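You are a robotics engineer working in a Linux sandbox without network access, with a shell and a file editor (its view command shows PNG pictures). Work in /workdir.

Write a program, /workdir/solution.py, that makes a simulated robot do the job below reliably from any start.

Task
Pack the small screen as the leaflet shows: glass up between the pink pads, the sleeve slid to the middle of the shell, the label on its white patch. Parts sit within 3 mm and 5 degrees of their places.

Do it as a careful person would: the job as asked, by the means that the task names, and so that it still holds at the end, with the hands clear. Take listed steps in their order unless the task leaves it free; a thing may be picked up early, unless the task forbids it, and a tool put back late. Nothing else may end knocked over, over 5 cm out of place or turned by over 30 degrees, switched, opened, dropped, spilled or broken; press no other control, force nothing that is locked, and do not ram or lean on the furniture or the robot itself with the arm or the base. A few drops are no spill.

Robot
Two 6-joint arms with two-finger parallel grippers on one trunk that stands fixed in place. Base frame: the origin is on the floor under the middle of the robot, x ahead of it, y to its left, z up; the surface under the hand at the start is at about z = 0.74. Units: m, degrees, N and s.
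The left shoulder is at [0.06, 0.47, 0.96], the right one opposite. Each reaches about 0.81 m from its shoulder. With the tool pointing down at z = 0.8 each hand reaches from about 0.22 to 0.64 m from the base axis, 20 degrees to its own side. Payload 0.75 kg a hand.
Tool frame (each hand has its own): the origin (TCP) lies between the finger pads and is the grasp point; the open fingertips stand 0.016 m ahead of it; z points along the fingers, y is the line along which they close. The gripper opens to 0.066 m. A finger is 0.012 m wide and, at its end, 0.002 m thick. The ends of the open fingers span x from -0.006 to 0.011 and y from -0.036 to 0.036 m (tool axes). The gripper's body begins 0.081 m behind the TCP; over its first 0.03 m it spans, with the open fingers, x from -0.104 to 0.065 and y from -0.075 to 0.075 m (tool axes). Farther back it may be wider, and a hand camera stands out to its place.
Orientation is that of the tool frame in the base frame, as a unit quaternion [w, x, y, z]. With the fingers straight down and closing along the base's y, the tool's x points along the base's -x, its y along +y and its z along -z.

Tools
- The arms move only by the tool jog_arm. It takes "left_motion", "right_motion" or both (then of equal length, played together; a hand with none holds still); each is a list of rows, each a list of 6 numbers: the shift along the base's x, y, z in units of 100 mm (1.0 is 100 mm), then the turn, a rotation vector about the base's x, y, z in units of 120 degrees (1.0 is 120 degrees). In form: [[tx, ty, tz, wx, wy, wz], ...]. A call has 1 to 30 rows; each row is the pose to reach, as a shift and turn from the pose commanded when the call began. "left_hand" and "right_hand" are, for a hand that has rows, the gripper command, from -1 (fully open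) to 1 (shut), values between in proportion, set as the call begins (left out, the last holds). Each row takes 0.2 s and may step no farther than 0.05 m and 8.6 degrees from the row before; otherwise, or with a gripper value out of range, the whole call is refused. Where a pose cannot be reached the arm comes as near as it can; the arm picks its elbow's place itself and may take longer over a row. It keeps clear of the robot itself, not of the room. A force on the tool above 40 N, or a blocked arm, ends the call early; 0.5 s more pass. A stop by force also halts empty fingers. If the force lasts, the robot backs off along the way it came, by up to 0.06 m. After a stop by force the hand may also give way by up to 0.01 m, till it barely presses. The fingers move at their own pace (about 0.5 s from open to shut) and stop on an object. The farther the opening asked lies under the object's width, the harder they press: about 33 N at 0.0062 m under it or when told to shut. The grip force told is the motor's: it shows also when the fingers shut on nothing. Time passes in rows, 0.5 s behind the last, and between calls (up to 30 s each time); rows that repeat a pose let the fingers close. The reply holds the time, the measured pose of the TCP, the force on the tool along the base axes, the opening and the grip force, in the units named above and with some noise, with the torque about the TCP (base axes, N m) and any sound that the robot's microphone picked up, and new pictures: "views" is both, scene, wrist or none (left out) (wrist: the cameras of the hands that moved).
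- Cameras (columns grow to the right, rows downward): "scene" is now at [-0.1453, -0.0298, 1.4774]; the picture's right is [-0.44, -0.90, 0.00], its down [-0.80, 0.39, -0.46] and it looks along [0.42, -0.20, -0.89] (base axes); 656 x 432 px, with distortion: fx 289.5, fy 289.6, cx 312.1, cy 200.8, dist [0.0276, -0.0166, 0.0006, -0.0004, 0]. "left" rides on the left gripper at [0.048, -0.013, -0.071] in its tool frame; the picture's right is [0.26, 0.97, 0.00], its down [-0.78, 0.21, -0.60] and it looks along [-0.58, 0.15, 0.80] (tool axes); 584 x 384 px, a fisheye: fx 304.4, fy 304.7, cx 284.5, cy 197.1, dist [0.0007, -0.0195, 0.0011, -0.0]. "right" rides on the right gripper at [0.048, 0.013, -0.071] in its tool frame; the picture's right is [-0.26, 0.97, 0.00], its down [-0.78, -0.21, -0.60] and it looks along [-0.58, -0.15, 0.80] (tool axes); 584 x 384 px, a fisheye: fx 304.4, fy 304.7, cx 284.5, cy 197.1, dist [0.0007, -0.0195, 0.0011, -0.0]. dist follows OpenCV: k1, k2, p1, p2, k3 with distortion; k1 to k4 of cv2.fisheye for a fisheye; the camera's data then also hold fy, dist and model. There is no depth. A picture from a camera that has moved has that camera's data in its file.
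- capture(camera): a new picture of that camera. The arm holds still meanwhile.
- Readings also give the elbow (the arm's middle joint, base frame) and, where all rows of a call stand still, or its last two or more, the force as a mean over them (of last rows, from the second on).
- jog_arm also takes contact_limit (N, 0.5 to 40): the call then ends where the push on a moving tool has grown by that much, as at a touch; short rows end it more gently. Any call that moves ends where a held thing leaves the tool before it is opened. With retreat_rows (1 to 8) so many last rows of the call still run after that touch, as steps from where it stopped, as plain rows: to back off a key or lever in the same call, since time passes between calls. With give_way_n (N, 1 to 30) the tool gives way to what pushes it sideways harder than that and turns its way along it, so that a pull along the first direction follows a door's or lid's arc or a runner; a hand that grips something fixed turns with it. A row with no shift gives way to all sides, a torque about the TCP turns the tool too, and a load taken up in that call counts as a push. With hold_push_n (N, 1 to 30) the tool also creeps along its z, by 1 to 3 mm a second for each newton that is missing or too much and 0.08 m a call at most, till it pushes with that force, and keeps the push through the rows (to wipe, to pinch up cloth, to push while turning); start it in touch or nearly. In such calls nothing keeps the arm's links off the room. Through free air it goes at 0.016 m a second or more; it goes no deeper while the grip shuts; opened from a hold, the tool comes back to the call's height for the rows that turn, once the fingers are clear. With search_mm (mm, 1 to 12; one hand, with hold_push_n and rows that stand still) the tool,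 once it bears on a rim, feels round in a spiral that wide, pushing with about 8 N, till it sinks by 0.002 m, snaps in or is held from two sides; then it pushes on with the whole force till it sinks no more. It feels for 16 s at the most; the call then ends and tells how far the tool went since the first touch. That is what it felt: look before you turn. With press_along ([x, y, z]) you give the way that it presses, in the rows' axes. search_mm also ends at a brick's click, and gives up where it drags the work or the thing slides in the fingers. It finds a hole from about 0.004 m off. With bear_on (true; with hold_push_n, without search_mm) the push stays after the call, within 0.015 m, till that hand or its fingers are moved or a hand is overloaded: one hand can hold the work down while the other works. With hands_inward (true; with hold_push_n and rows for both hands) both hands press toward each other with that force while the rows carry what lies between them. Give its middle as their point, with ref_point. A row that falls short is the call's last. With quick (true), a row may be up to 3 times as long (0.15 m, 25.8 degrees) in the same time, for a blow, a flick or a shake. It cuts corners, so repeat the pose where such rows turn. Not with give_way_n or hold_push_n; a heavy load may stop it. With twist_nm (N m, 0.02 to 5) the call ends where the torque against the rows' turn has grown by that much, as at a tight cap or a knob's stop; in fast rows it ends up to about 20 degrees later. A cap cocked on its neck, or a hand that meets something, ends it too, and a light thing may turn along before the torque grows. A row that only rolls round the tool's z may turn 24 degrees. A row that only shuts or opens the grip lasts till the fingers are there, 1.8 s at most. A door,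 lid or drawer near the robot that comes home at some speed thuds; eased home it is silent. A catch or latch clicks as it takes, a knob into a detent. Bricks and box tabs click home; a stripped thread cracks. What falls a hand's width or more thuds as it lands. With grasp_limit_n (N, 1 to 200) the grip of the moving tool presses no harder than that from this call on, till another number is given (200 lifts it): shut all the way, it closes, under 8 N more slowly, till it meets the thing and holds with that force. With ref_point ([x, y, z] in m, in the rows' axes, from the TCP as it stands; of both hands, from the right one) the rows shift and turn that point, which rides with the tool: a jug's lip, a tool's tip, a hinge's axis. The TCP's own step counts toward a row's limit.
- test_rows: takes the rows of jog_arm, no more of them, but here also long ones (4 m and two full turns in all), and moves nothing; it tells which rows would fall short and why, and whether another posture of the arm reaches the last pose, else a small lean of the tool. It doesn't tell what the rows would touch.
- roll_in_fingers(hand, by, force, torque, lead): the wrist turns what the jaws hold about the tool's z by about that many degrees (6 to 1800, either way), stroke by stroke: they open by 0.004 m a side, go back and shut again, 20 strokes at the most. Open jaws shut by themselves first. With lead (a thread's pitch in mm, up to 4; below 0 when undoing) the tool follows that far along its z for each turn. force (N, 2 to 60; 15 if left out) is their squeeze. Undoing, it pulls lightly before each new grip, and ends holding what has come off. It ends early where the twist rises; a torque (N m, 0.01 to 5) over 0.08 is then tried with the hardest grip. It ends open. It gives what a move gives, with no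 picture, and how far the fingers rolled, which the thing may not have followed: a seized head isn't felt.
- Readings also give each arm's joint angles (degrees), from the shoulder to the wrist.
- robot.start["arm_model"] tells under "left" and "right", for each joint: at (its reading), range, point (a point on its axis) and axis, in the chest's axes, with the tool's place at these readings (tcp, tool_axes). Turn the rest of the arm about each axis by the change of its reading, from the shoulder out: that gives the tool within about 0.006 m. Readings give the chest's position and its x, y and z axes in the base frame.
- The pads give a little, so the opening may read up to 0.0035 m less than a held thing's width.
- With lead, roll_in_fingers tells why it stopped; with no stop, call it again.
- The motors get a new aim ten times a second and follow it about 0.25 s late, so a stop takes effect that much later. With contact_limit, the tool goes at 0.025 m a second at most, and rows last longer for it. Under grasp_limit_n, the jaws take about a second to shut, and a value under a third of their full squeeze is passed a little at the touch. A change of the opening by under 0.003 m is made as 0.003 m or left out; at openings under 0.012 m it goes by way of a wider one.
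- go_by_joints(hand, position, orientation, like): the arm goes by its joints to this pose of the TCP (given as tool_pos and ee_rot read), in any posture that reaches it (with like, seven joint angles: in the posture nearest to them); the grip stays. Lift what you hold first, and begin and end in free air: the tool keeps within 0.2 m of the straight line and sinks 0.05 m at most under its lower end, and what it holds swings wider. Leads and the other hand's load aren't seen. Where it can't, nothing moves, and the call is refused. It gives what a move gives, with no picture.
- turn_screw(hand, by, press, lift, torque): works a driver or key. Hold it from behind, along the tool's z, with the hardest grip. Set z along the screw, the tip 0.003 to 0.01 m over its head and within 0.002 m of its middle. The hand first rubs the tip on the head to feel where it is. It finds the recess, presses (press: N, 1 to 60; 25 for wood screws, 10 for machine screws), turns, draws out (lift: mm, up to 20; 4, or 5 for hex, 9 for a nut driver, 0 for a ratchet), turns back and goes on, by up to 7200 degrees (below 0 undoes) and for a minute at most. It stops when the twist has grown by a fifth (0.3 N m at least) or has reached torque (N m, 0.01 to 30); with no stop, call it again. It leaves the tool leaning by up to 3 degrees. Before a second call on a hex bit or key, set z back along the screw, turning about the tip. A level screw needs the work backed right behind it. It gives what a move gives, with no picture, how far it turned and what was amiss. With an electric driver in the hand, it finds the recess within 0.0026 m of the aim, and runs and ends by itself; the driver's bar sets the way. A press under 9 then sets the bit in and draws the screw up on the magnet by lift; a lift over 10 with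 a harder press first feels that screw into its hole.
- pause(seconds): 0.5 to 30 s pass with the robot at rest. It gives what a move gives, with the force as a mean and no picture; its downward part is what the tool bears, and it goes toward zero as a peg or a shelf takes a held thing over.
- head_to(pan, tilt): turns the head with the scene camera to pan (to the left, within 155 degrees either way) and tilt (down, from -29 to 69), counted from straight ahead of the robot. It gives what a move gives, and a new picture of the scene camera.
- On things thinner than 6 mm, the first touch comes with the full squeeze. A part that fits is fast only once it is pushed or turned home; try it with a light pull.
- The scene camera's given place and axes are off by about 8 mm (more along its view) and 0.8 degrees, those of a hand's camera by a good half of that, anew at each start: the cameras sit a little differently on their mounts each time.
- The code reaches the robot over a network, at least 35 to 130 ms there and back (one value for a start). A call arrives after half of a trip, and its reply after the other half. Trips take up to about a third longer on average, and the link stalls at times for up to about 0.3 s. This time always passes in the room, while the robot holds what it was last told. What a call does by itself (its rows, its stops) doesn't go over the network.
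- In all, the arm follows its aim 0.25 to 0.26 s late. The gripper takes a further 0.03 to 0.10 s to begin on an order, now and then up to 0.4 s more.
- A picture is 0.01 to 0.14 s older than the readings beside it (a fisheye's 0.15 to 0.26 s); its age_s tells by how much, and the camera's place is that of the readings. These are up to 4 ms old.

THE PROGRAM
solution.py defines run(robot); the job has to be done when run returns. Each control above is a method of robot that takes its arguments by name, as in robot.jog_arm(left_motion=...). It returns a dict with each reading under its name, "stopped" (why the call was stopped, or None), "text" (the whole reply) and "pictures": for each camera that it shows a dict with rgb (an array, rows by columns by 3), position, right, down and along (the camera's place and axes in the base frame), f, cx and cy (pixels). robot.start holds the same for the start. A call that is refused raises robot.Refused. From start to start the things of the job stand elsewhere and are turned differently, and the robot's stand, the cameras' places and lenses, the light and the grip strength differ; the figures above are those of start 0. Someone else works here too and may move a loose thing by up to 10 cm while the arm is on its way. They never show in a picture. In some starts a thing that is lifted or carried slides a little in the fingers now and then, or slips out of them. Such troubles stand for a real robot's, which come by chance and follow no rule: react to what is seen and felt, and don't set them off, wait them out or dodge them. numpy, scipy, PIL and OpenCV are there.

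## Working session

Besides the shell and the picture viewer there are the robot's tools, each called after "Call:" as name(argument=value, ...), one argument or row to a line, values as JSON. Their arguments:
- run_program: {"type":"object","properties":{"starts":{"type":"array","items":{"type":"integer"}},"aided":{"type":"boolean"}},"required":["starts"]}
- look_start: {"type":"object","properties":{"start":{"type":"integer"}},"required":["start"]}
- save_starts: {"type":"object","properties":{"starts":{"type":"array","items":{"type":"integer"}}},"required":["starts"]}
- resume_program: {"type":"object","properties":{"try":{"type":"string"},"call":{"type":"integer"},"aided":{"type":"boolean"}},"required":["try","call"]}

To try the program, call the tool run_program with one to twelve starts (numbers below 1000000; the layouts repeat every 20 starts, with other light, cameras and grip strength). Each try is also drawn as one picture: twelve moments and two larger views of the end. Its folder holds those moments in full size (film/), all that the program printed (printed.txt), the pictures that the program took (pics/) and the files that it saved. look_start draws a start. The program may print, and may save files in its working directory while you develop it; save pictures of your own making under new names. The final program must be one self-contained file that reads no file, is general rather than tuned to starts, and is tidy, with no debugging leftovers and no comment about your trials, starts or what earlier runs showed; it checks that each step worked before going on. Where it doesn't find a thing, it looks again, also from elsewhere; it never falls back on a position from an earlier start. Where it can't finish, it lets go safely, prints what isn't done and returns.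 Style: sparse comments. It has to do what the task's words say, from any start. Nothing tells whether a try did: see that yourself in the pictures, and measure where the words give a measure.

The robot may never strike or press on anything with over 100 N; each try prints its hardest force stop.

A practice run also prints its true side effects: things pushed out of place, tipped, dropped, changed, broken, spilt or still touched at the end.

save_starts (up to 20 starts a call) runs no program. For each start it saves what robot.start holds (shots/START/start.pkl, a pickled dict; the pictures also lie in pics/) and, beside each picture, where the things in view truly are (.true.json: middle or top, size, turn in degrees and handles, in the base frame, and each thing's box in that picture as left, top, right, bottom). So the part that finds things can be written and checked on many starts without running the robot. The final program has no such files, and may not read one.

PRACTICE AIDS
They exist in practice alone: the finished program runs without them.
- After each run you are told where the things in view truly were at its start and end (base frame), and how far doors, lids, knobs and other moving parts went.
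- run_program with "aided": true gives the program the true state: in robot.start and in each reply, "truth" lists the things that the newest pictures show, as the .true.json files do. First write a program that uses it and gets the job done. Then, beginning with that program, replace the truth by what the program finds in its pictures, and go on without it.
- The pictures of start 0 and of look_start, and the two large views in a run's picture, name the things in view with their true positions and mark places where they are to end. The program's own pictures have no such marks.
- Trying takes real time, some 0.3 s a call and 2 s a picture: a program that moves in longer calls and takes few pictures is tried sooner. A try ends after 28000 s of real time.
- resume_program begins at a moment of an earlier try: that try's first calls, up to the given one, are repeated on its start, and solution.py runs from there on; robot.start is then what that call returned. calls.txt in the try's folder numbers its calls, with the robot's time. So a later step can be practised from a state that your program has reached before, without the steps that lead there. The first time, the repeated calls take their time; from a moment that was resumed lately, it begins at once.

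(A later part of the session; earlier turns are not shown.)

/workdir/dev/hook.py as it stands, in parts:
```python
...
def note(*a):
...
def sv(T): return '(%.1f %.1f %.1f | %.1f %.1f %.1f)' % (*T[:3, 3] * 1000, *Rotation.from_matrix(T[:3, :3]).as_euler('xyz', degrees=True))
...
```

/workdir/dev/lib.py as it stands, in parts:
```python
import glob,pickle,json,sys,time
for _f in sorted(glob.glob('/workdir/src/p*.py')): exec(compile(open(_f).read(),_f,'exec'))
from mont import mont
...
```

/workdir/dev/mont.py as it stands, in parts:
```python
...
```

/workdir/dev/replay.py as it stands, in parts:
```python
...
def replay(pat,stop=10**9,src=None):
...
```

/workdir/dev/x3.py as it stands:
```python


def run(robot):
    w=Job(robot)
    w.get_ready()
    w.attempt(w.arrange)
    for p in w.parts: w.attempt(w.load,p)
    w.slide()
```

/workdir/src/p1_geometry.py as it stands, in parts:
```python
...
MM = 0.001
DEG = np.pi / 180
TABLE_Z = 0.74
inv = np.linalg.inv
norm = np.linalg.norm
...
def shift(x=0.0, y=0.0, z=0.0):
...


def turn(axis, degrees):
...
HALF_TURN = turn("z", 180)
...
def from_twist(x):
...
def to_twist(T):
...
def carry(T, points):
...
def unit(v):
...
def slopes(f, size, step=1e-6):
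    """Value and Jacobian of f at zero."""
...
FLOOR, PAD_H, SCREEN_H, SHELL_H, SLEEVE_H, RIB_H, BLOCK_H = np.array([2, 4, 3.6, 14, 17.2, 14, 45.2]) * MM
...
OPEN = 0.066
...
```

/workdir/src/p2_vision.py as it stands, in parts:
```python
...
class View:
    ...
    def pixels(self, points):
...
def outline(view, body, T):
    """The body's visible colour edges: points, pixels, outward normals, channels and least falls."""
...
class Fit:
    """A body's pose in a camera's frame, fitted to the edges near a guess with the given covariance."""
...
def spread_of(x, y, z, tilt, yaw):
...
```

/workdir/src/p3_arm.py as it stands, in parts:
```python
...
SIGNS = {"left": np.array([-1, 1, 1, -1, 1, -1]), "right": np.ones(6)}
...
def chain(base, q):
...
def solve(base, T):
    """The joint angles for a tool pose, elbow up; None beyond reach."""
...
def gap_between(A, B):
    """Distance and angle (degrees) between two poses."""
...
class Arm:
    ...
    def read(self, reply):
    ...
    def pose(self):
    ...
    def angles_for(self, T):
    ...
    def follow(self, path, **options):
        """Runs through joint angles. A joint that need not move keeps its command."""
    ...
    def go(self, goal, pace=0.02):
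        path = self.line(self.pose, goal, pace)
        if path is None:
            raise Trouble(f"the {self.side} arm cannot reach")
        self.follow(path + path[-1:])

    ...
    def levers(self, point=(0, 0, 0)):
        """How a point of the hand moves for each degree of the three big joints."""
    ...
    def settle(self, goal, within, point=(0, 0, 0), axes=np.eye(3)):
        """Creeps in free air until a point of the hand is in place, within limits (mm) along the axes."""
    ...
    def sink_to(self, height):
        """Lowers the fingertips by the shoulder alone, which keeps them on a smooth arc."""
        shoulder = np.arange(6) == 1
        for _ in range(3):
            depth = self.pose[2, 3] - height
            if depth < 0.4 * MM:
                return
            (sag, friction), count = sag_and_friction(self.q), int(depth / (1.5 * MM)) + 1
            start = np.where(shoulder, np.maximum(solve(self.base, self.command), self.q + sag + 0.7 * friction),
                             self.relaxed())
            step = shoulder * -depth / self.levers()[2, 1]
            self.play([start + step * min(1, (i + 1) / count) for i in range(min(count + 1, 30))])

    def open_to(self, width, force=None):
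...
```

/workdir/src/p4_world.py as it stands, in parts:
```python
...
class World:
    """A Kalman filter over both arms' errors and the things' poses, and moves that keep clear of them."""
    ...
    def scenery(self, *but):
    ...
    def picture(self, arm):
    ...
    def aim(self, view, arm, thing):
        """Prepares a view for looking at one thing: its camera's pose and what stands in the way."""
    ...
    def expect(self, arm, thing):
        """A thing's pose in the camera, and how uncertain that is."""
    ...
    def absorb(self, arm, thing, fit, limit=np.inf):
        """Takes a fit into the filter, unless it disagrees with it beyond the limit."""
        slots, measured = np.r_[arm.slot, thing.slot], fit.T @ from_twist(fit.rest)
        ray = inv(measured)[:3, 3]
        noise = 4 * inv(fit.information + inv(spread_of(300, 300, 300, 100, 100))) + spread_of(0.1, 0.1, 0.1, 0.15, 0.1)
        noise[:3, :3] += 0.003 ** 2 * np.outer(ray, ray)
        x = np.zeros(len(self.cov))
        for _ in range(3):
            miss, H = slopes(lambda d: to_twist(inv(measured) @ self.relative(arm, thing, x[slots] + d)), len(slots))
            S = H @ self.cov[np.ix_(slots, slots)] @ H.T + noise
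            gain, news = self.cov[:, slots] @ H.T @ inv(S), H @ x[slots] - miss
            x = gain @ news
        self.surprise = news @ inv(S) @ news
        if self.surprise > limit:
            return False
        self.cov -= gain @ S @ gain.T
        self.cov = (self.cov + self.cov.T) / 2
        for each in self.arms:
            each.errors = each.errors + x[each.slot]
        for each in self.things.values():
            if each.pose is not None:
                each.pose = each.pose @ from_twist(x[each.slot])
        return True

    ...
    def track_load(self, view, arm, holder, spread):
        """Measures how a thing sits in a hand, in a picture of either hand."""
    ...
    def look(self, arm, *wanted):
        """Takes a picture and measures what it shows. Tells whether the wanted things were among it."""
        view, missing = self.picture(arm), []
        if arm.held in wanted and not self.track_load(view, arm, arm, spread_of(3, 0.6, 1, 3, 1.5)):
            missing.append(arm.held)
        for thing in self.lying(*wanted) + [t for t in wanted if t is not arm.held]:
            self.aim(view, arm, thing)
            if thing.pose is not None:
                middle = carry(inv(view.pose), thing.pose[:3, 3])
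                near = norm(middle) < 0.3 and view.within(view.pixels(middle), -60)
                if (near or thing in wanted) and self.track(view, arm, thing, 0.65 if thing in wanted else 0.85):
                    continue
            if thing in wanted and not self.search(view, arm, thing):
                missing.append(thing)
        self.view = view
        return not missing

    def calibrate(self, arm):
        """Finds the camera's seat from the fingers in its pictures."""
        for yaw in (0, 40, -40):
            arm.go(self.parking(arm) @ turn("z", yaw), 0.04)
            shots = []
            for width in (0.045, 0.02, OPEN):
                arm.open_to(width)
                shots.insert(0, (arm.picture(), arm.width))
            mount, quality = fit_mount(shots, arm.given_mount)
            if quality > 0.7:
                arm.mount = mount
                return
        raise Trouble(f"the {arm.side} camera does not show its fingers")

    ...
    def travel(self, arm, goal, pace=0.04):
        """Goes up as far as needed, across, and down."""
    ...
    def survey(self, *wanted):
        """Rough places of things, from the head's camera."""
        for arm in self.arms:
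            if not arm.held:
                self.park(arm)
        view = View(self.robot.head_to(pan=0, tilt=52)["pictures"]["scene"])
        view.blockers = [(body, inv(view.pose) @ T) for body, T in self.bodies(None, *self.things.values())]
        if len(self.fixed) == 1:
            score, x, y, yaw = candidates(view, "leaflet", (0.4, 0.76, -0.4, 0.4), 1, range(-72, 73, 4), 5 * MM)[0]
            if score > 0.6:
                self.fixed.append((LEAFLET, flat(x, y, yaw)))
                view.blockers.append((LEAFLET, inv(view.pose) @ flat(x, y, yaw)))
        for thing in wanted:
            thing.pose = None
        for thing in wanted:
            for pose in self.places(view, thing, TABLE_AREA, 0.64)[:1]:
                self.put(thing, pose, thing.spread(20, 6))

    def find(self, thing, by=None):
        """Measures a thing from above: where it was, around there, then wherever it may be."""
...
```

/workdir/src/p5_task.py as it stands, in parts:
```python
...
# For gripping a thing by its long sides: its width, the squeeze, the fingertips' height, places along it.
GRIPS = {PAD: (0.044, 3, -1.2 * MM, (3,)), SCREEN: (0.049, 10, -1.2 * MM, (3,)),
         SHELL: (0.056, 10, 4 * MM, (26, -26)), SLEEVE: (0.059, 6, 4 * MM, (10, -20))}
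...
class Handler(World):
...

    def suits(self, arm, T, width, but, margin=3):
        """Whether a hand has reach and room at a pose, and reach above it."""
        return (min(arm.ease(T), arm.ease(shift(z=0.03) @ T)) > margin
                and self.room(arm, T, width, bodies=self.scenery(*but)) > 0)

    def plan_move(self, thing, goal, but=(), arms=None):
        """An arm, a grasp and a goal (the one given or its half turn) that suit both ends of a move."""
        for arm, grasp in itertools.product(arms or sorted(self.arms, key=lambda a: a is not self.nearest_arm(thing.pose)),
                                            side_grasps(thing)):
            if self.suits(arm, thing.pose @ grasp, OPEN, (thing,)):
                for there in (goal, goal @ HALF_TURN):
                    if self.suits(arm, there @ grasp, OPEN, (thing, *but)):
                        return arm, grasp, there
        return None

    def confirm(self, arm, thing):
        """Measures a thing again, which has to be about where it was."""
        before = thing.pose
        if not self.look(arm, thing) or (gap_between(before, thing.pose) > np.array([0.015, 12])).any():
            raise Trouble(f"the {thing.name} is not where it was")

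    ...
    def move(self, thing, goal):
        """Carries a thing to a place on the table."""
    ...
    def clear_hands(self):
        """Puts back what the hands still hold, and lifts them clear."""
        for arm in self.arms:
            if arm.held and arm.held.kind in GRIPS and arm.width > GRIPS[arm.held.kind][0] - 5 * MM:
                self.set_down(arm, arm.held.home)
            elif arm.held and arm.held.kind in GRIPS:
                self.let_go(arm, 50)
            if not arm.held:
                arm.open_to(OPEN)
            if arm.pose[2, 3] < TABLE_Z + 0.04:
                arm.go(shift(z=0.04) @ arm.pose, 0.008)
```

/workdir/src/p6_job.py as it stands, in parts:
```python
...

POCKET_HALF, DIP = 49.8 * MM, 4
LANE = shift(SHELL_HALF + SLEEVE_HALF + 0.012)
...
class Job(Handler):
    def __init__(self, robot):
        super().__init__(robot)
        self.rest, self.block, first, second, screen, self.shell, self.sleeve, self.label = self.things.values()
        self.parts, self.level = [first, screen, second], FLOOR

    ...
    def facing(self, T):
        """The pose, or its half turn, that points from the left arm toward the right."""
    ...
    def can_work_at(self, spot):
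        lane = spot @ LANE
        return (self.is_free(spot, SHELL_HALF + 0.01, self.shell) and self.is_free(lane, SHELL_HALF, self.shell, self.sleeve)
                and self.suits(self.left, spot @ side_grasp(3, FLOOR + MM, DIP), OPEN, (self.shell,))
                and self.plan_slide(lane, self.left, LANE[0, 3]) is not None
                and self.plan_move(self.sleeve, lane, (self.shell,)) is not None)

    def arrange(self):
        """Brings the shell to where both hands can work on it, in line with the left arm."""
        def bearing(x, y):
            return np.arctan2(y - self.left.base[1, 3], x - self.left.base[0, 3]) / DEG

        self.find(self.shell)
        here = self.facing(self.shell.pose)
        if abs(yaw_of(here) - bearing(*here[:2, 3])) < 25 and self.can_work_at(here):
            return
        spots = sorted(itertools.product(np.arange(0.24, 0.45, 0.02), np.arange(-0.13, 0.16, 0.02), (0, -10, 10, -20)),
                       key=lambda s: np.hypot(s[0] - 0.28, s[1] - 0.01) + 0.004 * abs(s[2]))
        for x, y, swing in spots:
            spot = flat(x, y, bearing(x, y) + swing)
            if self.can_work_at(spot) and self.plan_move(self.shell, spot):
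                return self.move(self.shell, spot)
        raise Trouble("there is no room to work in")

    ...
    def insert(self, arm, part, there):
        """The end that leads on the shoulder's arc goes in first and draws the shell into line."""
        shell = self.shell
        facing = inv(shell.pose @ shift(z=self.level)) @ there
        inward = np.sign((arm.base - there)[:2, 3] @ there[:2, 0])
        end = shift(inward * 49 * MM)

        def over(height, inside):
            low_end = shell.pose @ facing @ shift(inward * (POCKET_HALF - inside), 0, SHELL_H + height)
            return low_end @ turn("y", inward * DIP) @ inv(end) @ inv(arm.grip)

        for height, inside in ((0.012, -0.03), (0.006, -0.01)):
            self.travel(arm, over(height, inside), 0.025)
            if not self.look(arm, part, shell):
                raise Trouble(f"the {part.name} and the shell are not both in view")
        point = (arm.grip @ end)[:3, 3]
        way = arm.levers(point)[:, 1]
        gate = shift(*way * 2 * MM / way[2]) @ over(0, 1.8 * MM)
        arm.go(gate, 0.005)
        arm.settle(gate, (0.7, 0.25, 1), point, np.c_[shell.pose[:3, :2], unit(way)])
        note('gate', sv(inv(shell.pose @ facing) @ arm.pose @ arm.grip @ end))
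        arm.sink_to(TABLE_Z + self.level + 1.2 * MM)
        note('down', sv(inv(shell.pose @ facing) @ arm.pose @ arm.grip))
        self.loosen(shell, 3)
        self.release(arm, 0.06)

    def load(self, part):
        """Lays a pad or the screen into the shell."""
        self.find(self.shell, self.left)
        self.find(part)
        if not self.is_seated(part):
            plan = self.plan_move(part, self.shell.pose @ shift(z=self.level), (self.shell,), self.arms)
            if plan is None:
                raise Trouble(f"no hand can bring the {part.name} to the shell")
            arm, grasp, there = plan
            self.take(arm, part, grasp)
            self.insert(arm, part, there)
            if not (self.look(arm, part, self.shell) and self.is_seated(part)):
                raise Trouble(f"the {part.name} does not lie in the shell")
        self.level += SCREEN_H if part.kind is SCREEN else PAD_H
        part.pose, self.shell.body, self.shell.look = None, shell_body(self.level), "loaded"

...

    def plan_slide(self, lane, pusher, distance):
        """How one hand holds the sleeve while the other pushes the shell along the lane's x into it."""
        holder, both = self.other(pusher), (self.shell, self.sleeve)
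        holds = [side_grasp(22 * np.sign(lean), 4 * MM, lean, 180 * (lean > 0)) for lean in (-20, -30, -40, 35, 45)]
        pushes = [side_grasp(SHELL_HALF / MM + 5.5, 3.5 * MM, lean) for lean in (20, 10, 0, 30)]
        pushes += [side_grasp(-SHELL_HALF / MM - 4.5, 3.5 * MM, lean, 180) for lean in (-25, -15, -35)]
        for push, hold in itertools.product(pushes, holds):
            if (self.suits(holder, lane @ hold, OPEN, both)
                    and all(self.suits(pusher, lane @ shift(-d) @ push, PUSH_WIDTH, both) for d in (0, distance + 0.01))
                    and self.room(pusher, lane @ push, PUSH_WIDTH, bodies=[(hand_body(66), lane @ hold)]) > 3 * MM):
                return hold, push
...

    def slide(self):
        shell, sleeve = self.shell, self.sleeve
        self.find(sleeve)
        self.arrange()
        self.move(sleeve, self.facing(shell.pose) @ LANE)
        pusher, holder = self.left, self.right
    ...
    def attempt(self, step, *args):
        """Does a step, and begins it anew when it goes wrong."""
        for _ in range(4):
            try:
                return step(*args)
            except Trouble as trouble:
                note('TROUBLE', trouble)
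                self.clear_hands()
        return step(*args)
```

View /workdir/v/a.png

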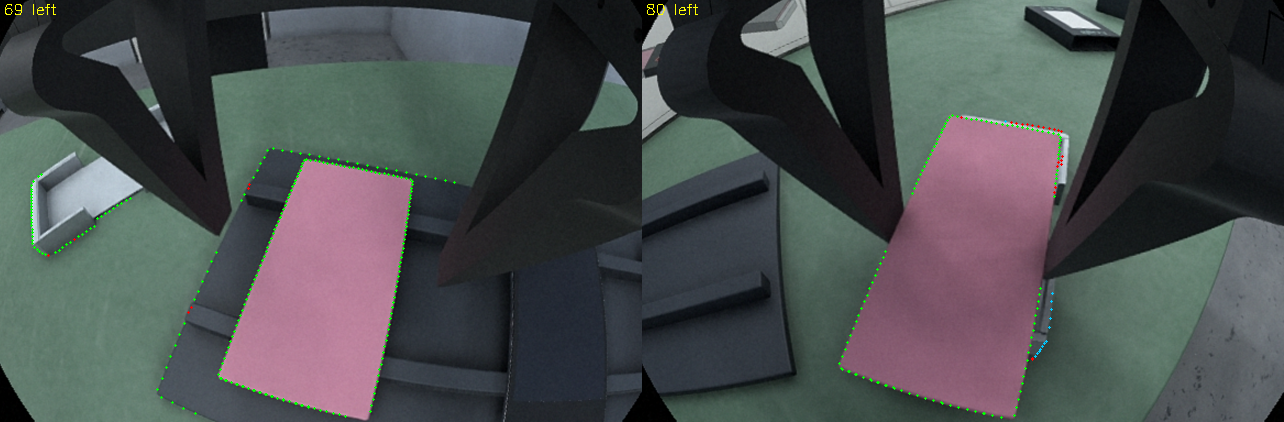

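```bash
cd /workdir/dev; cat > j3.py <<'E'
from lib import *
def data(run,side):
    L=[l for l in pickle.load(open('/workdir/runs/%s/log.pkl'%run,'rb')) if l[0] not in('dev','fit')]
    st=L[0][2]; base=shift(*np.add(st["chest position"], st["arm_model"][side]["point"][1]))
    def rd(r):
        q=np.delete(r[side+"_joint angles"],2)*SIGNS[side]; T=chain(base,q)[-1]; T[:3,3]=r[side+'_tool_pos']; return T
    cmd=rd(st); out=[]
    for n,(name,k,r) in enumerate(L):
        rows=k.get(side+'_motion')
        if rows:
            x=np.array(rows[-1]); T=cmd.copy(); T[:3,3]+=x[:3]/10; T[:3,:3]=cv2.Rodrigues(x[3:]*120*DEG)[0]@cmd[:3,:3]; cmd=T
        if side+'_tool_pos' not in r: continue
        if r.get('stopped') and rows: break
        if n<3 or not (rows or name=='pause'): continue
        T=rd(r); q=solve(base,T); c=solve(base,cmd)
        _,J=slopes(lambda d: np.r_[chain(base,q+d)[-1][:3,3],to_twist(chain(base,q+d)[-1]@inv(T))[3:]],6)
        F=r.get(side+'_mean force',r[side+'_ft_force'])
        tau=J.T@np.r_[F,r[side+'_torque']]/DEG
        fr=chain(np.eye(4),[0,*q[1:]])
        out.append((n,c-q,tau,np.array([fr[2][0,3],fr[4][0,3]-fr[2][0,3],fr[6][0,3]-fr[4][0,3]]),q))
    return [np.array(x) for x in zip(*out)]
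if __name__=='__main__':
  for run,side in (('020_start12','left'),('022_start12','left'),('022_start12','right'),('022_start2','left'),('022_start2','right'),('018_start12','left'),('013_start9','left'),('013_start9','right')):
    n,lead,tau,r,q=data(run,side); print(run,side,len(n))
    for j in range(6):
        A=np.c_[tau[:,j],np.ones(len(n))]
        if j==1: A=np.c_[A,r[:,0]+r[:,1]-0.5]
        x=np.linalg.lstsq(A,lead[:,j],rcond=None)[0]
        print('   j%d'%(j+1),x,'res %.2f of %.2f'%((lead[:,j]-A@x).std(),lead[:,j].std()),end=';' if j%3<2 else '\n')
  n,lead,tau,r,q=data('020_start12','left')
  for i in range(25,90,6): print(n[i],lead[i],tau[i])
E
python j3.py
```

```text
020_start12 left 267
   j1 [-0.46 -0.08] res 0.13 of 0.16;   j2 [-0.28 -0.74  2.35] res 0.23 of 0.30;   j3 [-0.17 -0.56] res 0.20 of 0.23
   j4 [-0.31  0.04] res 0.10 of 0.10;   j5 [-0.25  0.17] res 0.19 of 0.21;   j6 [-2.96 -0.02] res 0.19 of 0.21
022_start12 left 111
   j1 [-0.51  0.04] res 0.25 of 0.28;   j2 [-0.44 -0.77  0.14] res 0.54 of 0.58;   j3 [-0.32 -0.53] res 0.31 of 0.42
   j4 [ 0.03 -0.01] res 0.13 of 0.13;   j5 [0.02 0.15] res 0.25 of 0.25;   j6 [-3.16  0.05] res 0.24 of 0.27
022_start12 right 45
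   j1 [-0.59 -0.05] res 0.18 of 0.24;   j2 [-0.42 -0.88 -1.31] res 0.54 of 0.60;   j3 [-0.35 -0.41] res 0.31 of 0.43
   j4 [-0.01  0.01] res 0.11 of 0.11;   j5 [ 0.04 -0.04] res 0.27 of 0.28;   j6 [-3.63 -0.01] res 0.17 of 0.22
022_start2 left 28
   j1 [-0.39 -0.1 ] res 0.19 of 0.20;   j2 [-0.44 -0.89 -2.08] res 0.51 of 0.57;   j3 [-0.27 -0.51] res 0.27 of 0.37
   j4 [ 0.09 -0.01] res 0.10 of 0.10;   j5 [-0.01 -0.02] res 0.26 of 0.26;   j6 [-3.62 -0.03] res 0.16 of 0.20
022_start2 right 28
   j1 [-0.68  0.02] res 0.26 of 0.29;   j2 [-0.34 -0.86 -0.51] res 0.53 of 0.57;   j3 [-0.28 -0.53] res 0.33 of 0.44
   j4 [ 0.47 -0.03] res 0.12 of 0.13;   j5 [-0.05  0.01] res 0.28 of 0.29;   j6 [-5.1  -0.02] res 0.22 of 0.32
018_start12 left 114
   j1 [-0.59 -0.02] res 0.34 of 0.38;   j2 [-0.23 -1.01 -2.33] res 0.64 of 0.71;   j3 [-0.26 -0.48] res 0.31 of 0.43
   j4 [-0.08  0.08] res 0.16 of 0.16;   j5 [-0.02  0.05] res 0.24 of 0.24;   j6 [-4.45 -0.06] res 0.22 of 0.28
013_start9 left 32
   j1 [-0.19 -0.02] res 0.25 of 0.26;   j2 [ 0.32 -1.16 -0.33] res 0.60 of 0.62;   j3 [-0.26 -0.6 ] res 0.38 of 0.51
   j4 [ 0.22 -0.03] res 0.11 of 0.11;   j5 [-0.02  0.03] res 0.27 of 0.27;   j6 [-6.68  0.02] res 0.18 of 0.35
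013_start9 right 31
   j1 [-0.53 -0.03] res 0.26 of 0.28;   j2 [-0.01 -0.86 -0.93] res 0.49 of 0.51;   j3 [-0.37 -0.56] res 0.30 of 0.50
   j4 [-0.01 -0.02] res 0.13 of 0.13;   j5 [0.06 0.03] res 0.27 of 0.28;   j6 [-5.53  0.04] res 0.20 of 0.35
28 [-0.19 -0.38 -0.46  0.15  0.26  0.16] [ 0.25 -0.69 -0.41  0.02 -0.02 -0.03]
34 [-0.17 -0.43 -0.65  0.15  0.41  0.08] [ 0.16 -0.51 -0.24 -0.02  0.02 -0.02]
40 [-0.15 -0.57 -0.65  0.15  0.35  0.1 ] [ 0.08 -0.41 -0.14 -0.06  0.09 -0.07]
46 [-0.13 -0.68 -0.61  0.15  0.36  0.12] [ 0.01 -0.33 -0.19 -0.05 -0.   -0.04]
52 [-0.06 -0.69 -0.75  0.05  0.66  0.19] [ 0.2  -0.35 -0.5   0.03 -0.23  0.  ]
58 [-0.05 -0.69 -0.85 -0.05  0.22  0.1 ] [ 0.21  0.19  0.9   0.06  0.66 -0.01]
64 [-0.04 -0.79 -0.71 -0.05  0.22  0.11] [-0.29 -0.87 -1.17 -0.1  -0.58  0.02]
70 [-0.03 -0.79 -0.89 -0.05  0.41  0.12] [0.19 0.11 0.35 0.06 0.24 0.02]
76 [ 0.01 -0.86 -0.69  0.05 -0.12  0.16] [ 0.07  0.21  0.56  0.05  0.37 -0.  ]
82 [-0.01 -0.84 -0.72  0.05 -0.22  0.14] [0.17 0.02 0.2  0.01 0.18 0.01]
88 [ 0.05 -0.86 -0.9  -0.05  0.38  0.2 ] [ 0.11 -0.32 -0.79  0.06 -0.51 -0.  ]
```

```bash
cd /workdir/dev; cat > h1.py <<'E'
from replay import *
G,loc=replay('022_start2',81); globals().update({k:v for k,v in G.items() if not k.startswith('__')})
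w=loc['_run']['w'] if '_run' in loc else loc['run']['w']; arm=w.left; shell=w.shell; view=w.view
S=w.facing(shell.pose); q0=arm.q
for h in (0.006,0.015,0.03):
  for back,side in ((0,0),(30,0),(50,0),(70,0),(90,0),(-30,0),(-50,0),(0,15),(0,-15),(0,30),(0,-30),(40,12),(40,-12),(50,20),(50,-20),(60,-10)):
    T=S@shift(-back*MM,side*MM,SHELL_H+h+0.004)@turn('y',-5)@inv(arm.grip)
    if (T[:3,0]@S[:3,0])>0: T=S@shift(-back*MM,side*MM,SHELL_H+h+0.004)@turn('y',-5)@HALF_TURN@inv(arm.grip)
    arm.q=arm.angles_for(T); w.aim(view,arm,shell); C=inv(view.pose)@S
    pts,px,nr,_,_=outline(view,shell.body,C)
    if len(pts)<5: print(h,back,side,len(pts)); continue
    _,J=slopes(lambda x:((view.pixels(carry(C@from_twist(x),pts)))*nr).sum(1),6)
    cov=inv(J.T@J/4+inv(spread_of(3,3,0.6,0.2,2))); e=np.array([0,1,0,0,0,-0.05])
    print(h,back,side,len(pts),'x %.2f y_low %.2f yaw %.2f'%(cov[0,0]**.5*1e3,(e@cov@e)**.5*1e3,cov[5,5]**.5/DEG))
E
python h1.py | column -c 170
```

```text
bash: column: command not found
Exception ignored on flushing sys.stdout:
BrokenPipeError: [Errno 32] Broken pipe
```

```bash
cd /workdir/dev; python h1.py | paste - - -
```

```text
End('end of log at 81 jog_arm')	0.006 0 0 34 x 0.29 y_low 0.24 yaw 0.60	0.006 30 0 42 x 0.58 y_low 0.26 yaw 0.34
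0.006 50 0 65 x 0.77 y_low 0.53 yaw 0.40	0.006 70 0 49 x 1.02 y_low 1.42 yaw 1.02	0.006 90 0 60 x 1.12 y_low 0.96 yaw 0.74
0.006 -30 0 14 x 1.12 y_low 0.60 yaw 0.67	0.006 -50 0 27 x 0.48 y_low 0.71 yaw 0.53	0.006 0 15 27 x 0.38 y_low 0.30 yaw 0.50
0.006 0 -15 43 x 0.23 y_low 0.35 yaw 0.52	0.006 0 30 25 x 0.63 y_low 0.37 yaw 0.56	0.006 0 -30 50 x 0.18 y_low 0.40 yaw 0.46
0.006 40 12 37 x 0.39 y_low 0.33 yaw 0.38	0.006 40 -12 59 x 0.46 y_low 0.51 yaw 0.36	0.006 50 20 51 x 0.40 y_low 0.41 yaw 0.37
0.006 50 -20 87 x 0.42 y_low 0.63 yaw 0.39	0.006 60 -10 51 x 0.89 y_low 1.07 yaw 0.75	0.015 0 0 21 x 0.43 y_low 0.31 yaw 0.96
0.015 30 0 19 x 0.79 y_low 0.33 yaw 0.40	0.015 50 0 42 x 0.92 y_low 0.48 yaw 0.38	0.015 70 0 64 x 1.01 y_low 1.40 yaw 0.97
0.015 90 0 51 x 1.11 y_low 1.16 yaw 0.85	0.015 -30 0 18 x 0.50 y_low 0.53 yaw 0.49	0.015 -50 0 22 x 0.70 y_low 0.79 yaw 0.62
0.015 0 15 26 x 0.56 y_low 0.34 yaw 0.59	0.015 0 -15 42 x 0.25 y_low 0.36 yaw 0.53	0.015 0 30 26 x 0.64 y_low 0.40 yaw 0.55
0.015 0 -30 51 x 0.20 y_low 0.37 yaw 0.46	0.015 40 12 31 x 0.57 y_low 0.34 yaw 1.18	0.015 40 -12 49 x 0.54 y_low 0.51 yaw 0.35
0.015 50 20 34 x 0.41 y_low 0.41 yaw 0.43	0.015 50 -20 63 x 0.45 y_low 0.59 yaw 0.38	0.015 60 -10 46 x 0.97 y_low 1.12 yaw 0.76
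0.03 0 0 18 x 0.52 y_low 0.36 yaw 1.06	0.03 30 0 11 x 1.39 y_low 0.43 yaw 1.37	0.03 50 0 4
0.03 70 0 28 x 1.06 y_low 2.21 yaw 1.32	0.03 90 0 61 x 1.05 y_low 1.63 yaw 1.09	0.03 -30 0 20 x 0.40 y_low 0.59 yaw 0.53
0.03 -50 0 20 x 0.76 y_low 0.89 yaw 0.69	0.03 0 15 30 x 0.66 y_low 0.34 yaw 0.50	0.03 0 -15 29 x 0.36 y_low 0.38 yaw 0.83
0.03 0 30 32 x 0.66 y_low 0.35 yaw 0.48	0.03 0 -30 50 x 0.23 y_low 0.40 yaw 0.47	0.03 40 12 17 x 0.58 y_low 0.35 yaw 1.32
0.03 40 -12 7 x 1.49 y_low 0.56 yaw 1.68	0.03 50 20 18 x 0.59 y_low 0.39 yaw 1.49	0.03 50 -20 28 x 0.63 y_low 0.60 yaw 0.42
0.03 60 -10 0		
```

```bash
cd /workdir; python - <<'E'
def sub(p,*pairs):
    p='/workdir/src/'+p; s=open(p).read()
    for a,b in pairs:
        assert a in s,(p,a)
        s=s.replace(a,b)
    open(p,'w').write(s)
sub('p4_world.py',('''    def calibrate(self, arm):''','''    def refine(self, arm, thing):
        """Measures a hand's load against the little that shows of a thing under it."""
        view = self.picture(arm)
        self.track_load(view, arm, arm, spread_of(1, 0.6, 0.5, 1, 1))
        self.aim(view, arm, thing)
        guess, spread = self.expect(arm, thing)
        fit = Fit(view, thing.body, guess, 4 * spread + spread_of(1, 1, 0.3, 0.2, 0.3), (5, 3, 2, 2))
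        return fit.quality > 0.7 and self.absorb(arm, thing, fit, 25)

    def calibrate(self, arm):'''),("        self.view = view\n",""))
sub('p3_arm.py',("self.follow(path + path[-1:])","self.follow(path + path[-1:] * 2)"),
 ("step = shoulder * -depth / self.levers()[2, 1]","step = shoulder * -max(0.7 * depth, depth - 1.5 * MM) / self.levers()[2, 1]"),
 ("if depth < 0.4 * MM:","if depth < 0.6 * MM:"),("for _ in range(3):\n            depth","for _ in range(4):\n            depth"))
sub('p5_task.py',("-1.2 * MM","-2.3 * MM"),
 ("def suits(self, arm, T, width, but, margin=3):","def suits(self, arm, T, width, but, margin):"),
 ("bodies=self.scenery(*but)) > 0)","bodies=self.scenery(*but)) > 0)"),
 ("def plan_move(self, thing, goal, but=(), arms=None):","def plan_move(self, thing, goal, but=(), arms=None, margin=1):"),
 ("OPEN, (thing,)):","OPEN, (thing,), margin):"),("OPEN, (thing, *but)):","OPEN, (thing, *but), margin):"),
 ('''    def confirm(self, arm, thing):
        """Measures a thing again, which has to be about where it was."""
        before = thing.pose
        if not self.look(arm, thing) or''','''    def confirm(self, arm, thing, *also):
        """Measures a thing again, which has to be about where it was."""
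        before = thing.pose
        if not self.look(arm, thing, *also) or'''),
 ('''            if not arm.held:
                arm.open_to(OPEN)''','''            if not arm.held and arm.width < OPEN - 2 * MM:
                arm.open_to(OPEN)'''),
 ("TABLE_Z + 0.04:","TABLE_Z + 0.025:"))
s=open('/workdir/src/p6_job.py').read()
a=s[s.index("        for height, inside in ((0.012"):s.index("        note('down'")]
sub('p6_job.py',(a,'''        self.travel(arm, over(0.01, 0) @ shift(y=0.028 * np.sign(arm.mount[1, 3])), 0.025)
        self.confirm(arm, shell, part)
        arm.go(over(0.007, 0), 0.008)
        for attempt in range(3):
            self.refine(arm, shell)
            point = (arm.grip @ end)[:3, 3]
            way = arm.levers(point)[:, 1]
            gate = shift(*way * 2 * MM / way[2]) @ over(0, 1.8 * MM)
            if attempt == 0:
                arm.go(gate, 0.005)
            note('gate', sv(inv(shell.pose @ facing) @ arm.pose @ arm.grip @ end))
            arm.settle(gate, (0.8, 0.25, 1) if attempt else (2, 1, 1.5), point, np.c_[shell.pose[:3, :2], unit(way)])
        note('gate', sv(inv(shell.pose @ facing) @ arm.pose @ arm.grip @ end))
        arm.sink_to(TABLE_Z + self.level + max(MM, arm.pose[2, 3] - carry(arm.pose, point)[2] - 0.5 * MM))
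'''),("49.8 * MM, 4","49.8 * MM, 5"),
 ('''        for _ in range(4):
            try:
                return step(*args)
            except Trouble as trouble:
                note('TROUBLE', trouble)
                self.clear_hands()
        return step(*args)
''','''        for tries_left in range(5, -1, -1):
            try:
                self.clear_hands()
                return step(*args)
            except Trouble as trouble:
                note('TROUBLE', trouble)
                if not tries_left:
                    raise
'''),
 ("OPEN, (self.shell,))\n","OPEN, (self.shell,), 5)\n"),("self.plan_slide(lane, self.left, LANE[0, 3]) is not None","self.plan_slide(lane, self.left, LANE[0, 3], 5) is not None"),
 ("self.plan_move(self.sleeve, lane, (self.shell,)) is not None","self.plan_move(self.sleeve, lane, (self.shell,), margin=3) is not None"),
 ("def plan_slide(self, lane, pusher, distance):","def plan_slide(self, lane, pusher, distance, margin=0):"),
 ("OPEN, both)\n","OPEN, both, margin)\n"),("PUSH_WIDTH, both) for","PUSH_WIDTH, both, margin) for"),
 ('''        self.find(self.shell)
        here = self.facing(self.shell.pose)
        if abs(''','''        here = self.facing(self.shell.pose)
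        if self.spot is not None and (gap_between(self.spot, here) < np.array([0.012, 6])).all():
            return
        if abs('''),
 ("and self.can_work_at(here):\n            return\n","and self.can_work_at(here):\n            self.spot = here\n            return\n"),
 ("                return self.move(self.shell, spot)","                self.spot = spot\n                return self.move(self.shell, spot)"),
 ("self.parts, self.level = [first, screen, second], FLOOR","self.parts, self.level, self.spot = [first, screen, second], FLOOR, None"),
 ('''        self.find(self.shell, self.left)
        self.find(part)
        if not''','''        self.find(self.shell)
        if norm((part.pose - self.shell.pose)[:2, 3]) > 0.08:
            self.arrange()
        self.find(self.shell, self.left)
        self.find(part)
        if not'''),
 ("        self.find(sleeve)\n        self.arrange()","        self.find(sleeve)\n        self.find(shell)\n        self.arrange()"),
)
E
sed -i '/w.attempt(w.arrange)/d' dev/x3.py; cat >> dev/hook.py <<'E'
_refine = World.refine
def _refine2(s, arm, thing):
    ok = _refine(s, arm, thing)
    if not ok: note('    refine failed q %.2f n %d' % (World.lastfit.quality, World.lastfit.count))
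    return ok
World.refine = _refine2
E
./build.sh dev/x3.py dev/hook.py
```

```text
1342 solution.py
```

Call:
run_program(
  starts=[12,2],
)

```text
start 12: the program ran to its end; ended at 333 s after 179 calls; force stops 0; side effects: none; picture: runs/023_start12/film.png
truly, at the start (base frame, m): moulded screen shell middle [0.382, -0.034, 0.747], turned 167.0 degrees; foam pad middle [0.336, 0.126, 0.756], turned 3.0 degrees; small phone screen middle [0.33, 0.221, 0.756], turned 3.0 degrees; foam pad middle [0.325, 0.316, 0.756], turned 3.0 degrees; card sleeve middle [0.43, -0.217, 0.749], turned -169.0 degrees; sleeve label middle [0.53, -0.309, 0.785], turned -34.0 degrees; label block middle [0.552, -0.324, 0.762], turned -124.0 degrees; ribbed pad rest middle [0.33, 0.221, 0.747], turned -87.0 degrees; sleeve leaflet middle [0.631, 0.078, 0.873], turned -70.0 degrees
truly, at the end (base frame, m): moulded screen shell middle [0.301, -0.033, 0.747], turned -64.0 degrees; foam pad middle [0.308, 0.033, 0.753], turned -34.0 degrees; small phone screen middle [0.33, 0.221, 0.756], turned 3.0 degrees; foam pad middle [0.325, 0.316, 0.756], turned 3.0 degrees; card sleeve middle [0.43, -0.217, 0.749], turned -169.0 degrees; sleeve label middle [0.53, -0.309, 0.785], turned -34.0 degrees; ribbed pad rest middle [0.33, 0.221, 0.747], turned -87.0 degrees; label block middle [0.552, -0.324, 0.762], turned -124.0 degrees; sleeve leaflet middle [0.631, 0.078, 0.873], turned -70.0 degrees
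Traceback (most recent call last):
  File "solution.py", line 1334, in run
    try: _run(REC)
         ~~~~^^^^^
  File "solution.py", line 1269, in run
    for p in w.parts: w.attempt(w.load,p)
                      ~~~~~~~~~^^^^^^^^^^
  File "solution.py", line 1259, in attempt
    return step(*args)
  File "solution.py", line 1197, in load
    raise Trouble(f"no hand can bring the {part.name} to the shell")
<run_path>.Trouble: no hand can bring the first pad to the shell

start 2: the program ran to its end; ended at 291 s after 209 calls; force stops 0; side effects: none; picture: runs/023_start2/film.png
truly, at the start (base frame, m): moulded screen shell middle [0.364, -0.063, 0.747], turned -175.0 degrees; foam pad middle [0.393, 0.128, 0.756], turned -22.0 degrees; small phone screen middle [0.427, 0.216, 0.756], turned -22.0 degrees; foam pad middle [0.462, 0.305, 0.756], turned -22.0 degrees; card sleeve middle [0.43, -0.239, 0.749], turned -26.0 degrees; sleeve label middle [0.416, -0.428, 0.785], turned 11.0 degrees; label block middle [0.442, -0.423, 0.762], turned -79.0 degrees; ribbed pad rest middle [0.427, 0.216, 0.747], turned -112.0 degrees; sleeve leaflet middle [0.689, -0.028, 0.873], turned -86.0 degrees
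truly, at the end (base frame, m): moulded screen shell middle [0.312, 0.013, 0.747], turned 122.0 degrees; small phone screen middle [0.311, 0.013, 0.748], turned 122.0 degrees; foam pad middle [0.462, 0.305, 0.756], turned -22.0 degrees; card sleeve middle [0.43, -0.239, 0.749], turned -26.0 degrees; sleeve label middle [0.416, -0.428, 0.785], turned 11.0 degrees; label block middle [0.442, -0.423, 0.762], turned -79.0 degrees; ribbed pad rest middle [0.427, 0.216, 0.747], turned -112.0 degrees; sleeve leaflet middle [0.689, -0.028, 0.873], turned -86.0 degrees
Traceback (most recent call last):
  File "solution.py", line 1334, in run
    try: _run(REC)
         ~~~~^^^^^
  File "solution.py", line 1269, in run
    for p in w.parts: w.attempt(w.load,p)
                      ~~~~~~~~~^^^^^^^^^^
  File "solution.py", line 1259, in attempt
    return step(*args)
  File "solution.py", line 1197, in load
    raise Trouble(f"no hand can bring the {part.name} to the shell")
<run_path>.Trouble: no hand can bring the screen to the shell
```

```bash
cd /workdir; cat > dev/n.sh <<'E'
#!/bin/bash
# n.sh run a b : notes between calls a and b, compact
awk -v a=${2:-0} -v b=${3:-99999} '{n=substr($1,2)+0; if ($1 ~ /^\[/) p=(n>=a && n<=b); if (p) print}' /workdir/runs/$1/notes.txt | grep -vE '^\[[0-9]*\] look.* ok | rest  |open . 66' | sed -E 's/ +/ /g; s/ dq .*//' | cut -c1-135
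E
chmod +x dev/n.sh; dev/n.sh 023_start2 74 170; echo; dev/n.sh 023_start12 84 118
```

```text
[77] sink l 4 off -0.1 moved (-1.0 -0.8 3.5 | 0.2 -0.4 0.0)
[78] open l 0.0 -> 44.0 f 6.7 moved [ 0.2 -0.2 0.2]
[82] load first pad q 0.84 n 134 inn (0.5 0.8 -4.3 | -15.3 0.0 -0.0) grip (-4.7 -1.3 1.8 | 164.9 0.2 179.9)
[82] l shell q 0.90 n 48 d 128 chi 1.8 inn (0.6 -1.0 0.1 | 0.1 0.4 0.3) (316.2 9.9 740.0 | -0.0 0.0 -59.6)
[84] load first pad q 0.83 n 135 inn (0.0 0.1 -0.2 | 0.5 -0.1 -0.1) grip (-4.7 -1.4 2.1 | 165.3 0.2 180.0)
[84] l shell q 0.78 n 32 d 124 chi 7.0 inn (0.0 0.2 -0.5 | 2.1 -1.7 -1.3) (316.6 9.8 740.0 | -0.0 0.0 -59.8)
[85] gate (-46.5 -0.9 17.1 | 0.0 -5.2 -0.0)
[85] settle l 0 off (-0.8 -0.5 -1.3 | -0.0 -0.2 -0.0)
[86] load first pad q 0.82 n 133 inn (-0.0 0.0 -0.1 | 0.1 0.1 0.1) grip (-4.7 -1.4 2.2 | 165.5 0.2 179.9)
[86] l shell q 0.72 n 29 d 118 chi 4.9 inn (-0.2 -0.2 -1.0 | 2.8 -1.2 -1.2) (316.6 9.8 740.0 | -0.0 0.0 -59.8)
[86] gate (-46.4 -1.3 17.5 | 0.2 -5.0 0.3)
[101] settle l 15 off (0.2 0.3 -0.4 | 0.2 -0.4 -0.3)
[102] load first pad q 0.83 n 133 inn (-0.0 0.0 -0.1 | 0.1 -0.0 -0.0) grip (-4.7 -1.5 2.3 | 165.6 0.2 179.9)
[102] l shell q 0.76 n 29 d 117 chi 12.3 inn (-1.1 -0.2 -2.3 | 2.9 1.2 -0.0) (316.5 9.8 740.0 | -0.0 0.0 -59.9)
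[102] gate (-47.1 -0.3 15.8 | -0.1 -5.4 0.3)
[118] settle l 16 off (0.2 0.6 -0.8 | 0.6 -0.3 -0.4)
[118] gate (-47.4 -0.0 16.6 | -0.6 -5.4 0.3)
[121] sink l 3 off 0.5 moved (5.9 -3.3 13.7 | 0.1 1.2 -0.0)
[121] down (-3.2 0.3 6.5 | -0.7 -4.3 0.6)
[122] open l 60.0 -> 60.2 f 0.1 moved [ 0.39 0.53 -0.31]
[124] l first pad q 1.00 n 88 d 129 chi 1.6 inn (-0.5 -0.7 -4.6 | 1.6 5.0 1.2) (314.7 12.5 741.9 | 0.7 0.5 -58.1)
[124] l shell q 0.98 n 90 d 129 chi 7.7 inn (-4.3 -1.2 0.8 | 0.5 0.5 1.5) (313.5 12.7 740.0 | 0.0 0.0 -58.5)
[124] seat (0.8 0.8 -0.4 | 0.6 0.3 0.4)
[127] l shell q 0.95 n 94 d 211 chi 1.8 inn (-0.9 0.4 0.2 | -0.3 0.3 -0.1) (313.6 12.8 740.0 | -0.0 0.0 -58.7)
[128] l shell q 0.88 n 95 d 212 chi 0.4 inn (-0.0 -0.1 0.1 | -0.3 0.2 -0.1) (313.6 12.8 740.0 | -0.0 0.0 -58.7)
[130] l screen q 0.96 n 397 d 208 chi 0.5 inn (7.2 -2.7 3.8 | -0.5 -0.8 2.2) (429.6 215.3 753.7 | -0.5 -0.8 158.1)
[130] seat (-112.9 204.2 7.8 | -0.5 -0.8 -143.1)
[135] l screen q 0.98 n 395 d 144 chi 8.9 inn (1.7 -0.9 0.0 | 0.7 0.8 -0.0) (429.1 216.2 753.9 | -0.4 -0.3 157.9)
[137] l screen q 0.90 n 375 d 120 chi 0.9 inn (0.1 0.0 -0.1 | 0.4 0.2 0.0) (429.1 216.2 753.7 | -0.2 -0.2 157.9)
[139] settle l 1 off (-0.4 -0.5 0.4 | 0.2 0.3 0.1)
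[141] sink l 2 off -0.6 moved (-1.0 -0.2 3.2 | 0.0 -0.2 -0.1)
[142] open l 0.0 -> 48.3 f 8.8 moved [ 0.4 -0.34 0.01]
[147] load screen q 0.98 n 231 inn (-1.2 -0.0 -4.0 | -0.1 1.7 -0.0) grip (-2.1 0.0 1.0 | -179.9 1.6 179.9)
[147] l shell q 0.90 n 40 d 128 chi 0.7 inn (0.2 -0.5 0.4 | -0.8 0.5 0.1) (313.8 12.9 740.0 | -0.0 0.0 -58.9)
[149] load screen q 0.95 n 232 inn (0.1 -0.0 -0.1 | 0.2 0.0 0.0) grip (-2.2 0.0 1.1 | -179.7 1.6 179.9)
[149] l shell q 1.00 n 20 d 118 chi 1.1 inn (-0.2 -0.2 0.1 | 1.1 -0.0 0.1) (313.9 12.7 740.0 | 0.0 0.0 -58.9)
[150] gate (-47.1 -0.4 16.6 | 0.1 -5.1 -0.1)
[150] settle l 0 off (-0.1 -0.4 -0.7 | -0.1 -0.1 0.1)
[151] load screen q 0.98 n 231 inn (-0.0 0.0 -0.0 | -0.1 -0.1 -0.0) grip (-2.2 0.0 1.1 | -179.9 1.5 179.9)
[151] l shell q 1.00 n 30 d 116 chi 0.3 inn (0.0 -0.1 0.1 | -0.3 0.1 -0.2) (313.9 12.7 740.0 | 0.0 0.0 -58.9)
[151] gate (-47.6 -0.6 16.5 | 0.0 -5.0 -0.1)
[159] settle l 8 off (-0.2 0.3 -0.4 | -0.1 -0.3 -0.2)
[160] load screen q 0.98 n 230 inn (-0.0 -0.1 0.1 | 0.3 0.1 0.1) grip (-2.2 0.1 1.0 | -179.6 1.7 179.8)
[160] l shell q 1.00 n 27 d 115 chi 3.5 inn (-0.1 -0.4 -0.3 | 0.5 0.2 -0.1) (314.0 12.7 740.0 | 0.0 0.0 -58.9)
[160] gate (-47.4 -0.4 16.3 | 0.4 -5.1 0.4)

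[89] r shell q 0.81 n 80 d 214 chi 2.0 inn (0.3 -0.2 0.3 | 0.3 -0.7 0.2) (300.1 -31.2 740.0 | -0.0 0.0 -64.2)
[95] l shell q 0.80 n 83 d 217 chi 0.7 inn (0.0 0.4 0.4 | -0.2 0.6 -0.1) (300.3 -31.2 740.0 | -0.0 0.0 -64.2)
[101] r first pad q 0.99 n 145 d 235 chi 12.6 inn (-16.8 33.1 -12.9 | -17.1 7.2 12.6) (306.4 33.7 752.9 | -18.7 3.8 -33.8)
[101] seat (-55.6 33.8 10.9 | -18.7 3.8 30.4)
[107] l first pad q 0.99 n 185 d 149 chi 10.5 inn (-0.6 2.3 -1.2 | -1.4 -0.3 -0.6) (307.4 33.7 751.4 | -19.0 3.1 -34.1)
[110] l first pad q 1.00 n 200 d 125 chi 7.3 inn (-0.6 -0.2 -0.0 | -1.2 -0.1 -0.1) (307.1 33.8 751.6 | -19.4 3.1 -34.0)
[118] settle l 7 off (0.1 0.9 -1.5 | -0.4 -0.3 0.2)
```

```bash
cd /workdir; dev/n.sh 023_start2 161 200 | head -24; echo; dev/n.sh 023_start12 66 83;  dev/n.sh 023_start12 119 150 | head -20; cd dev; python show.py 023_start2 82 102 160 178 s=1.0 c=2
```

```text
[172] settle l 12 off (-0.3 0.1 0.4 | -0.7 -0.1 -0.3)
[172] gate (-46.7 -0.2 15.6 | 0.6 -5.1 0.3)
[175] sink l 3 off 0.3 moved (4.3 0.1 9.3 | 0.0 0.8 -0.2)
[175] down (-1.1 0.2 10.1 | 0.6 -4.3 0.5)
[176] open l 60.0 -> 60.5 f 0.1 moved [-0.08 0.2 0.01]
[178] l screen q 0.81 n 331 d 121 chi 1.0 inn (-1.1 -0.1 1.5 | -0.2 4.9 -0.1) (312.8 14.5 751.5 | 0.4 0.7 -58.3)
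[178] l shell q 0.99 n 79 d 131 chi 1.1 inn (-1.7 -0.0 0.1 | 0.2 0.2 0.6) (313.1 14.0 740.0 | 0.0 0.0 -58.4)
[178] seat (-0.5 -0.1 5.5 | 0.4 0.6 0.1)
[178] TROUBLE the screen does not lie in the shell
[181] l shell q 0.87 n 91 d 212 chi 0.5 inn (-0.3 0.3 0.3 | -0.1 0.2 0.0) (313.2 14.1 740.0 | 0.0 0.0 -58.4)
[182] l shell q 0.91 n 90 d 212 chi 0.1 inn (-0.0 -0.0 0.2 | -0.3 0.1 0.0) (313.2 14.1 740.0 | 0.0 0.0 -58.4)
[184] l shell q 0.86 n 97 d 222 chi 0.3 inn (-0.1 -0.2 0.1 | -0.1 0.2 0.1) (313.2 14.1 740.0 | 0.0 0.0 -58.4)
[184] l screen q 0.74 n 326 d 210 chi 48.5 inn (0.7 -1.5 1.1 | 4.2 0.2 0.1) REJECTED
[184] l screen q 0.79 n 292 d 215 chi 72.2 inn (0.7 0.3 -3.9 | 12.2 0.5 0.4) REJECTED
[184] l screen q 0.79 n 292 d 215 chi 4.2 inn (2.6 0.2 -2.4 | 12.6 1.1 2.1) (313.4 14.0 748.0 | 11.6 1.3 -57.8)
[184] seat (0.2 0.1 2.1 | 11.6 1.3 0.6)
[184] TROUBLE no hand can bring the screen to the shell
[186] l shell q 0.90 n 96 d 214 chi 0.9 inn (0.0 0.2 0.2 | -0.3 0.1 0.1) (313.2 14.1 740.0 | 0.0 0.0 -58.4)
[187] l shell q 0.90 n 96 d 214 chi 0.2 inn (0.0 -0.1 0.2 | -0.4 0.3 0.1) (313.2 14.1 740.0 | 0.0 0.0 -58.4)
[189] l shell q 0.87 n 93 d 218 chi 0.1 inn (0.0 0.0 -0.1 | 0.0 0.1 -0.0) (313.2 14.1 740.0 | 0.0 0.0 -58.4)
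[189] l screen q 0.77 n 263 d 212 chi 2.8 inn (-0.0 0.2 -0.7 | -0.2 1.7 0.4) (313.4 14.0 747.6 | 11.7 1.8 -57.5)
[189] seat (0.2 0.3 1.6 | 11.7 1.8 0.9)
[189] TROUBLE no hand can bring the screen to the shell
[191] l shell q 0.90 n 96 d 214 chi 0.5 inn (0.1 -0.1 0.1 | -0.6 0.4 0.2) (313.0 13.9 740.0 | 0.0 0.0 -58.4)

[67] l first pad q 1.00 n 196 d 201 chi 0.8 inn (-10.4 -4.6 4.0 | -0.2 -0.1 3.0) (334.7 127.9 754.0 | -0.2 -0.1 3.0)
[67] seat (-128.9 100.0 12.0 | -0.2 -0.1 67.4)
[70] l first pad q 1.00 n 160 d 139 chi 1.5 inn (-0.5 0.6 -0.2 | 0.1 -0.2 -0.0) (334.1 128.5 753.9 | -0.1 -0.1 3.2)
[72] l first pad q 1.00 n 160 d 115 chi 0.2 inn (0.0 0.1 0.0 | 0.0 -0.1 -0.0) (334.1 128.5 753.9 | -0.0 -0.2 3.1)
[78] settle l 5 off (1.2 -0.0 0.3 | 0.4 -0.1 -0.2)
[80] sink l 2 off -0.5 moved (-1.4 -0.6 3.2 | 0.3 -0.3 0.1)
[81] open l 0.0 -> 43.9 f 1.9 moved [ 0.29 -0.94 0.09]
[83] TROUBLE the left arm was stopped: stopped in row 11 (left hand): the held thing left the tool; the commanded pose is now the measu
[122] sink l 4 off 1.8 moved (-2.3 1.1 1.9 | -0.1 -0.5 -1.4)
[123] open l 0.0 -> 36.1 f 0.0 moved [ 3.95 -3.62 7.79]
[123] TROUBLE the first pad is not between the fingers
[129] r first pad q 0.99 n 146 d 212 chi 8.5 inn (-0.1 -1.0 0.2 | 1.1 0.3 0.1) (305.9 34.3 751.4 | -19.0 3.3 -33.9)
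[129] r shell q 0.86 n 118 d 214 chi 1.2 inn (-0.1 0.1 -0.1 | 0.1 -0.8 -0.1) (300.1 -30.3 740.0 | -0.0 -0.0 -63.9)
[135] l first pad q 0.95 n 143 d 223 chi 9.8 inn (-0.4 -1.0 1.3 | 1.0 0.6 0.6) (305.9 34.3 751.4 | -18.6 3.3 -33.8)
[135] l shell q 0.80 n 121 d 218 chi 0.5 inn (0.1 -0.0 0.2 | -0.5 0.3 0.1) (300.2 -30.3 740.0 | -0.0 0.0 -63.8)
[139] l shell q 0.99 n 94 d 234 chi 4.8 inn (0.7 1.1 -2.5 | -0.1 -0.9 -0.1) (300.5 -30.6 740.0 | -0.0 -0.0 -64.0)
[139] l first pad q 0.99 n 148 d 218 chi 12.1 inn (-0.8 -0.0 0.9 | -1.1 0.6 0.4) (306.7 34.0 751.1 | -18.7 3.2 -34.0)
[139] seat (-55.8 33.7 9.1 | -18.7 3.2 30.1)
[139] TROUBLE no hand can bring the first pad to the shell
[143] r first pad q 0.99 n 146 d 214 chi 4.7 inn (-0.1 -0.4 0.8 | 0.5 0.2 0.1) (306.6 34.0 751.2 | -18.6 3.2 -34.0)
[143] r shell q 0.88 n 118 d 215 chi 3.0 inn (-0.3 0.0 0.3 | 0.2 -0.5 0.1) (300.6 -31.0 740.0 | -0.0 -0.0 -64.0)
[149] l first pad q 0.98 n 144 d 222 chi 8.9 inn (0.2 -1.7 1.0 | 0.6 0.6 0.5) (306.5 33.7 751.1 | -18.5 3.3 -34.0)
[149] l shell q 0.82 n 120 d 217 chi 0.6 inn (-0.1 -0.1 0.3 | -0.5 -0.1 -0.1) (300.5 -31.1 740.0 | -0.0 -0.0 -64.0)
[82, 102, 160, 178]
```

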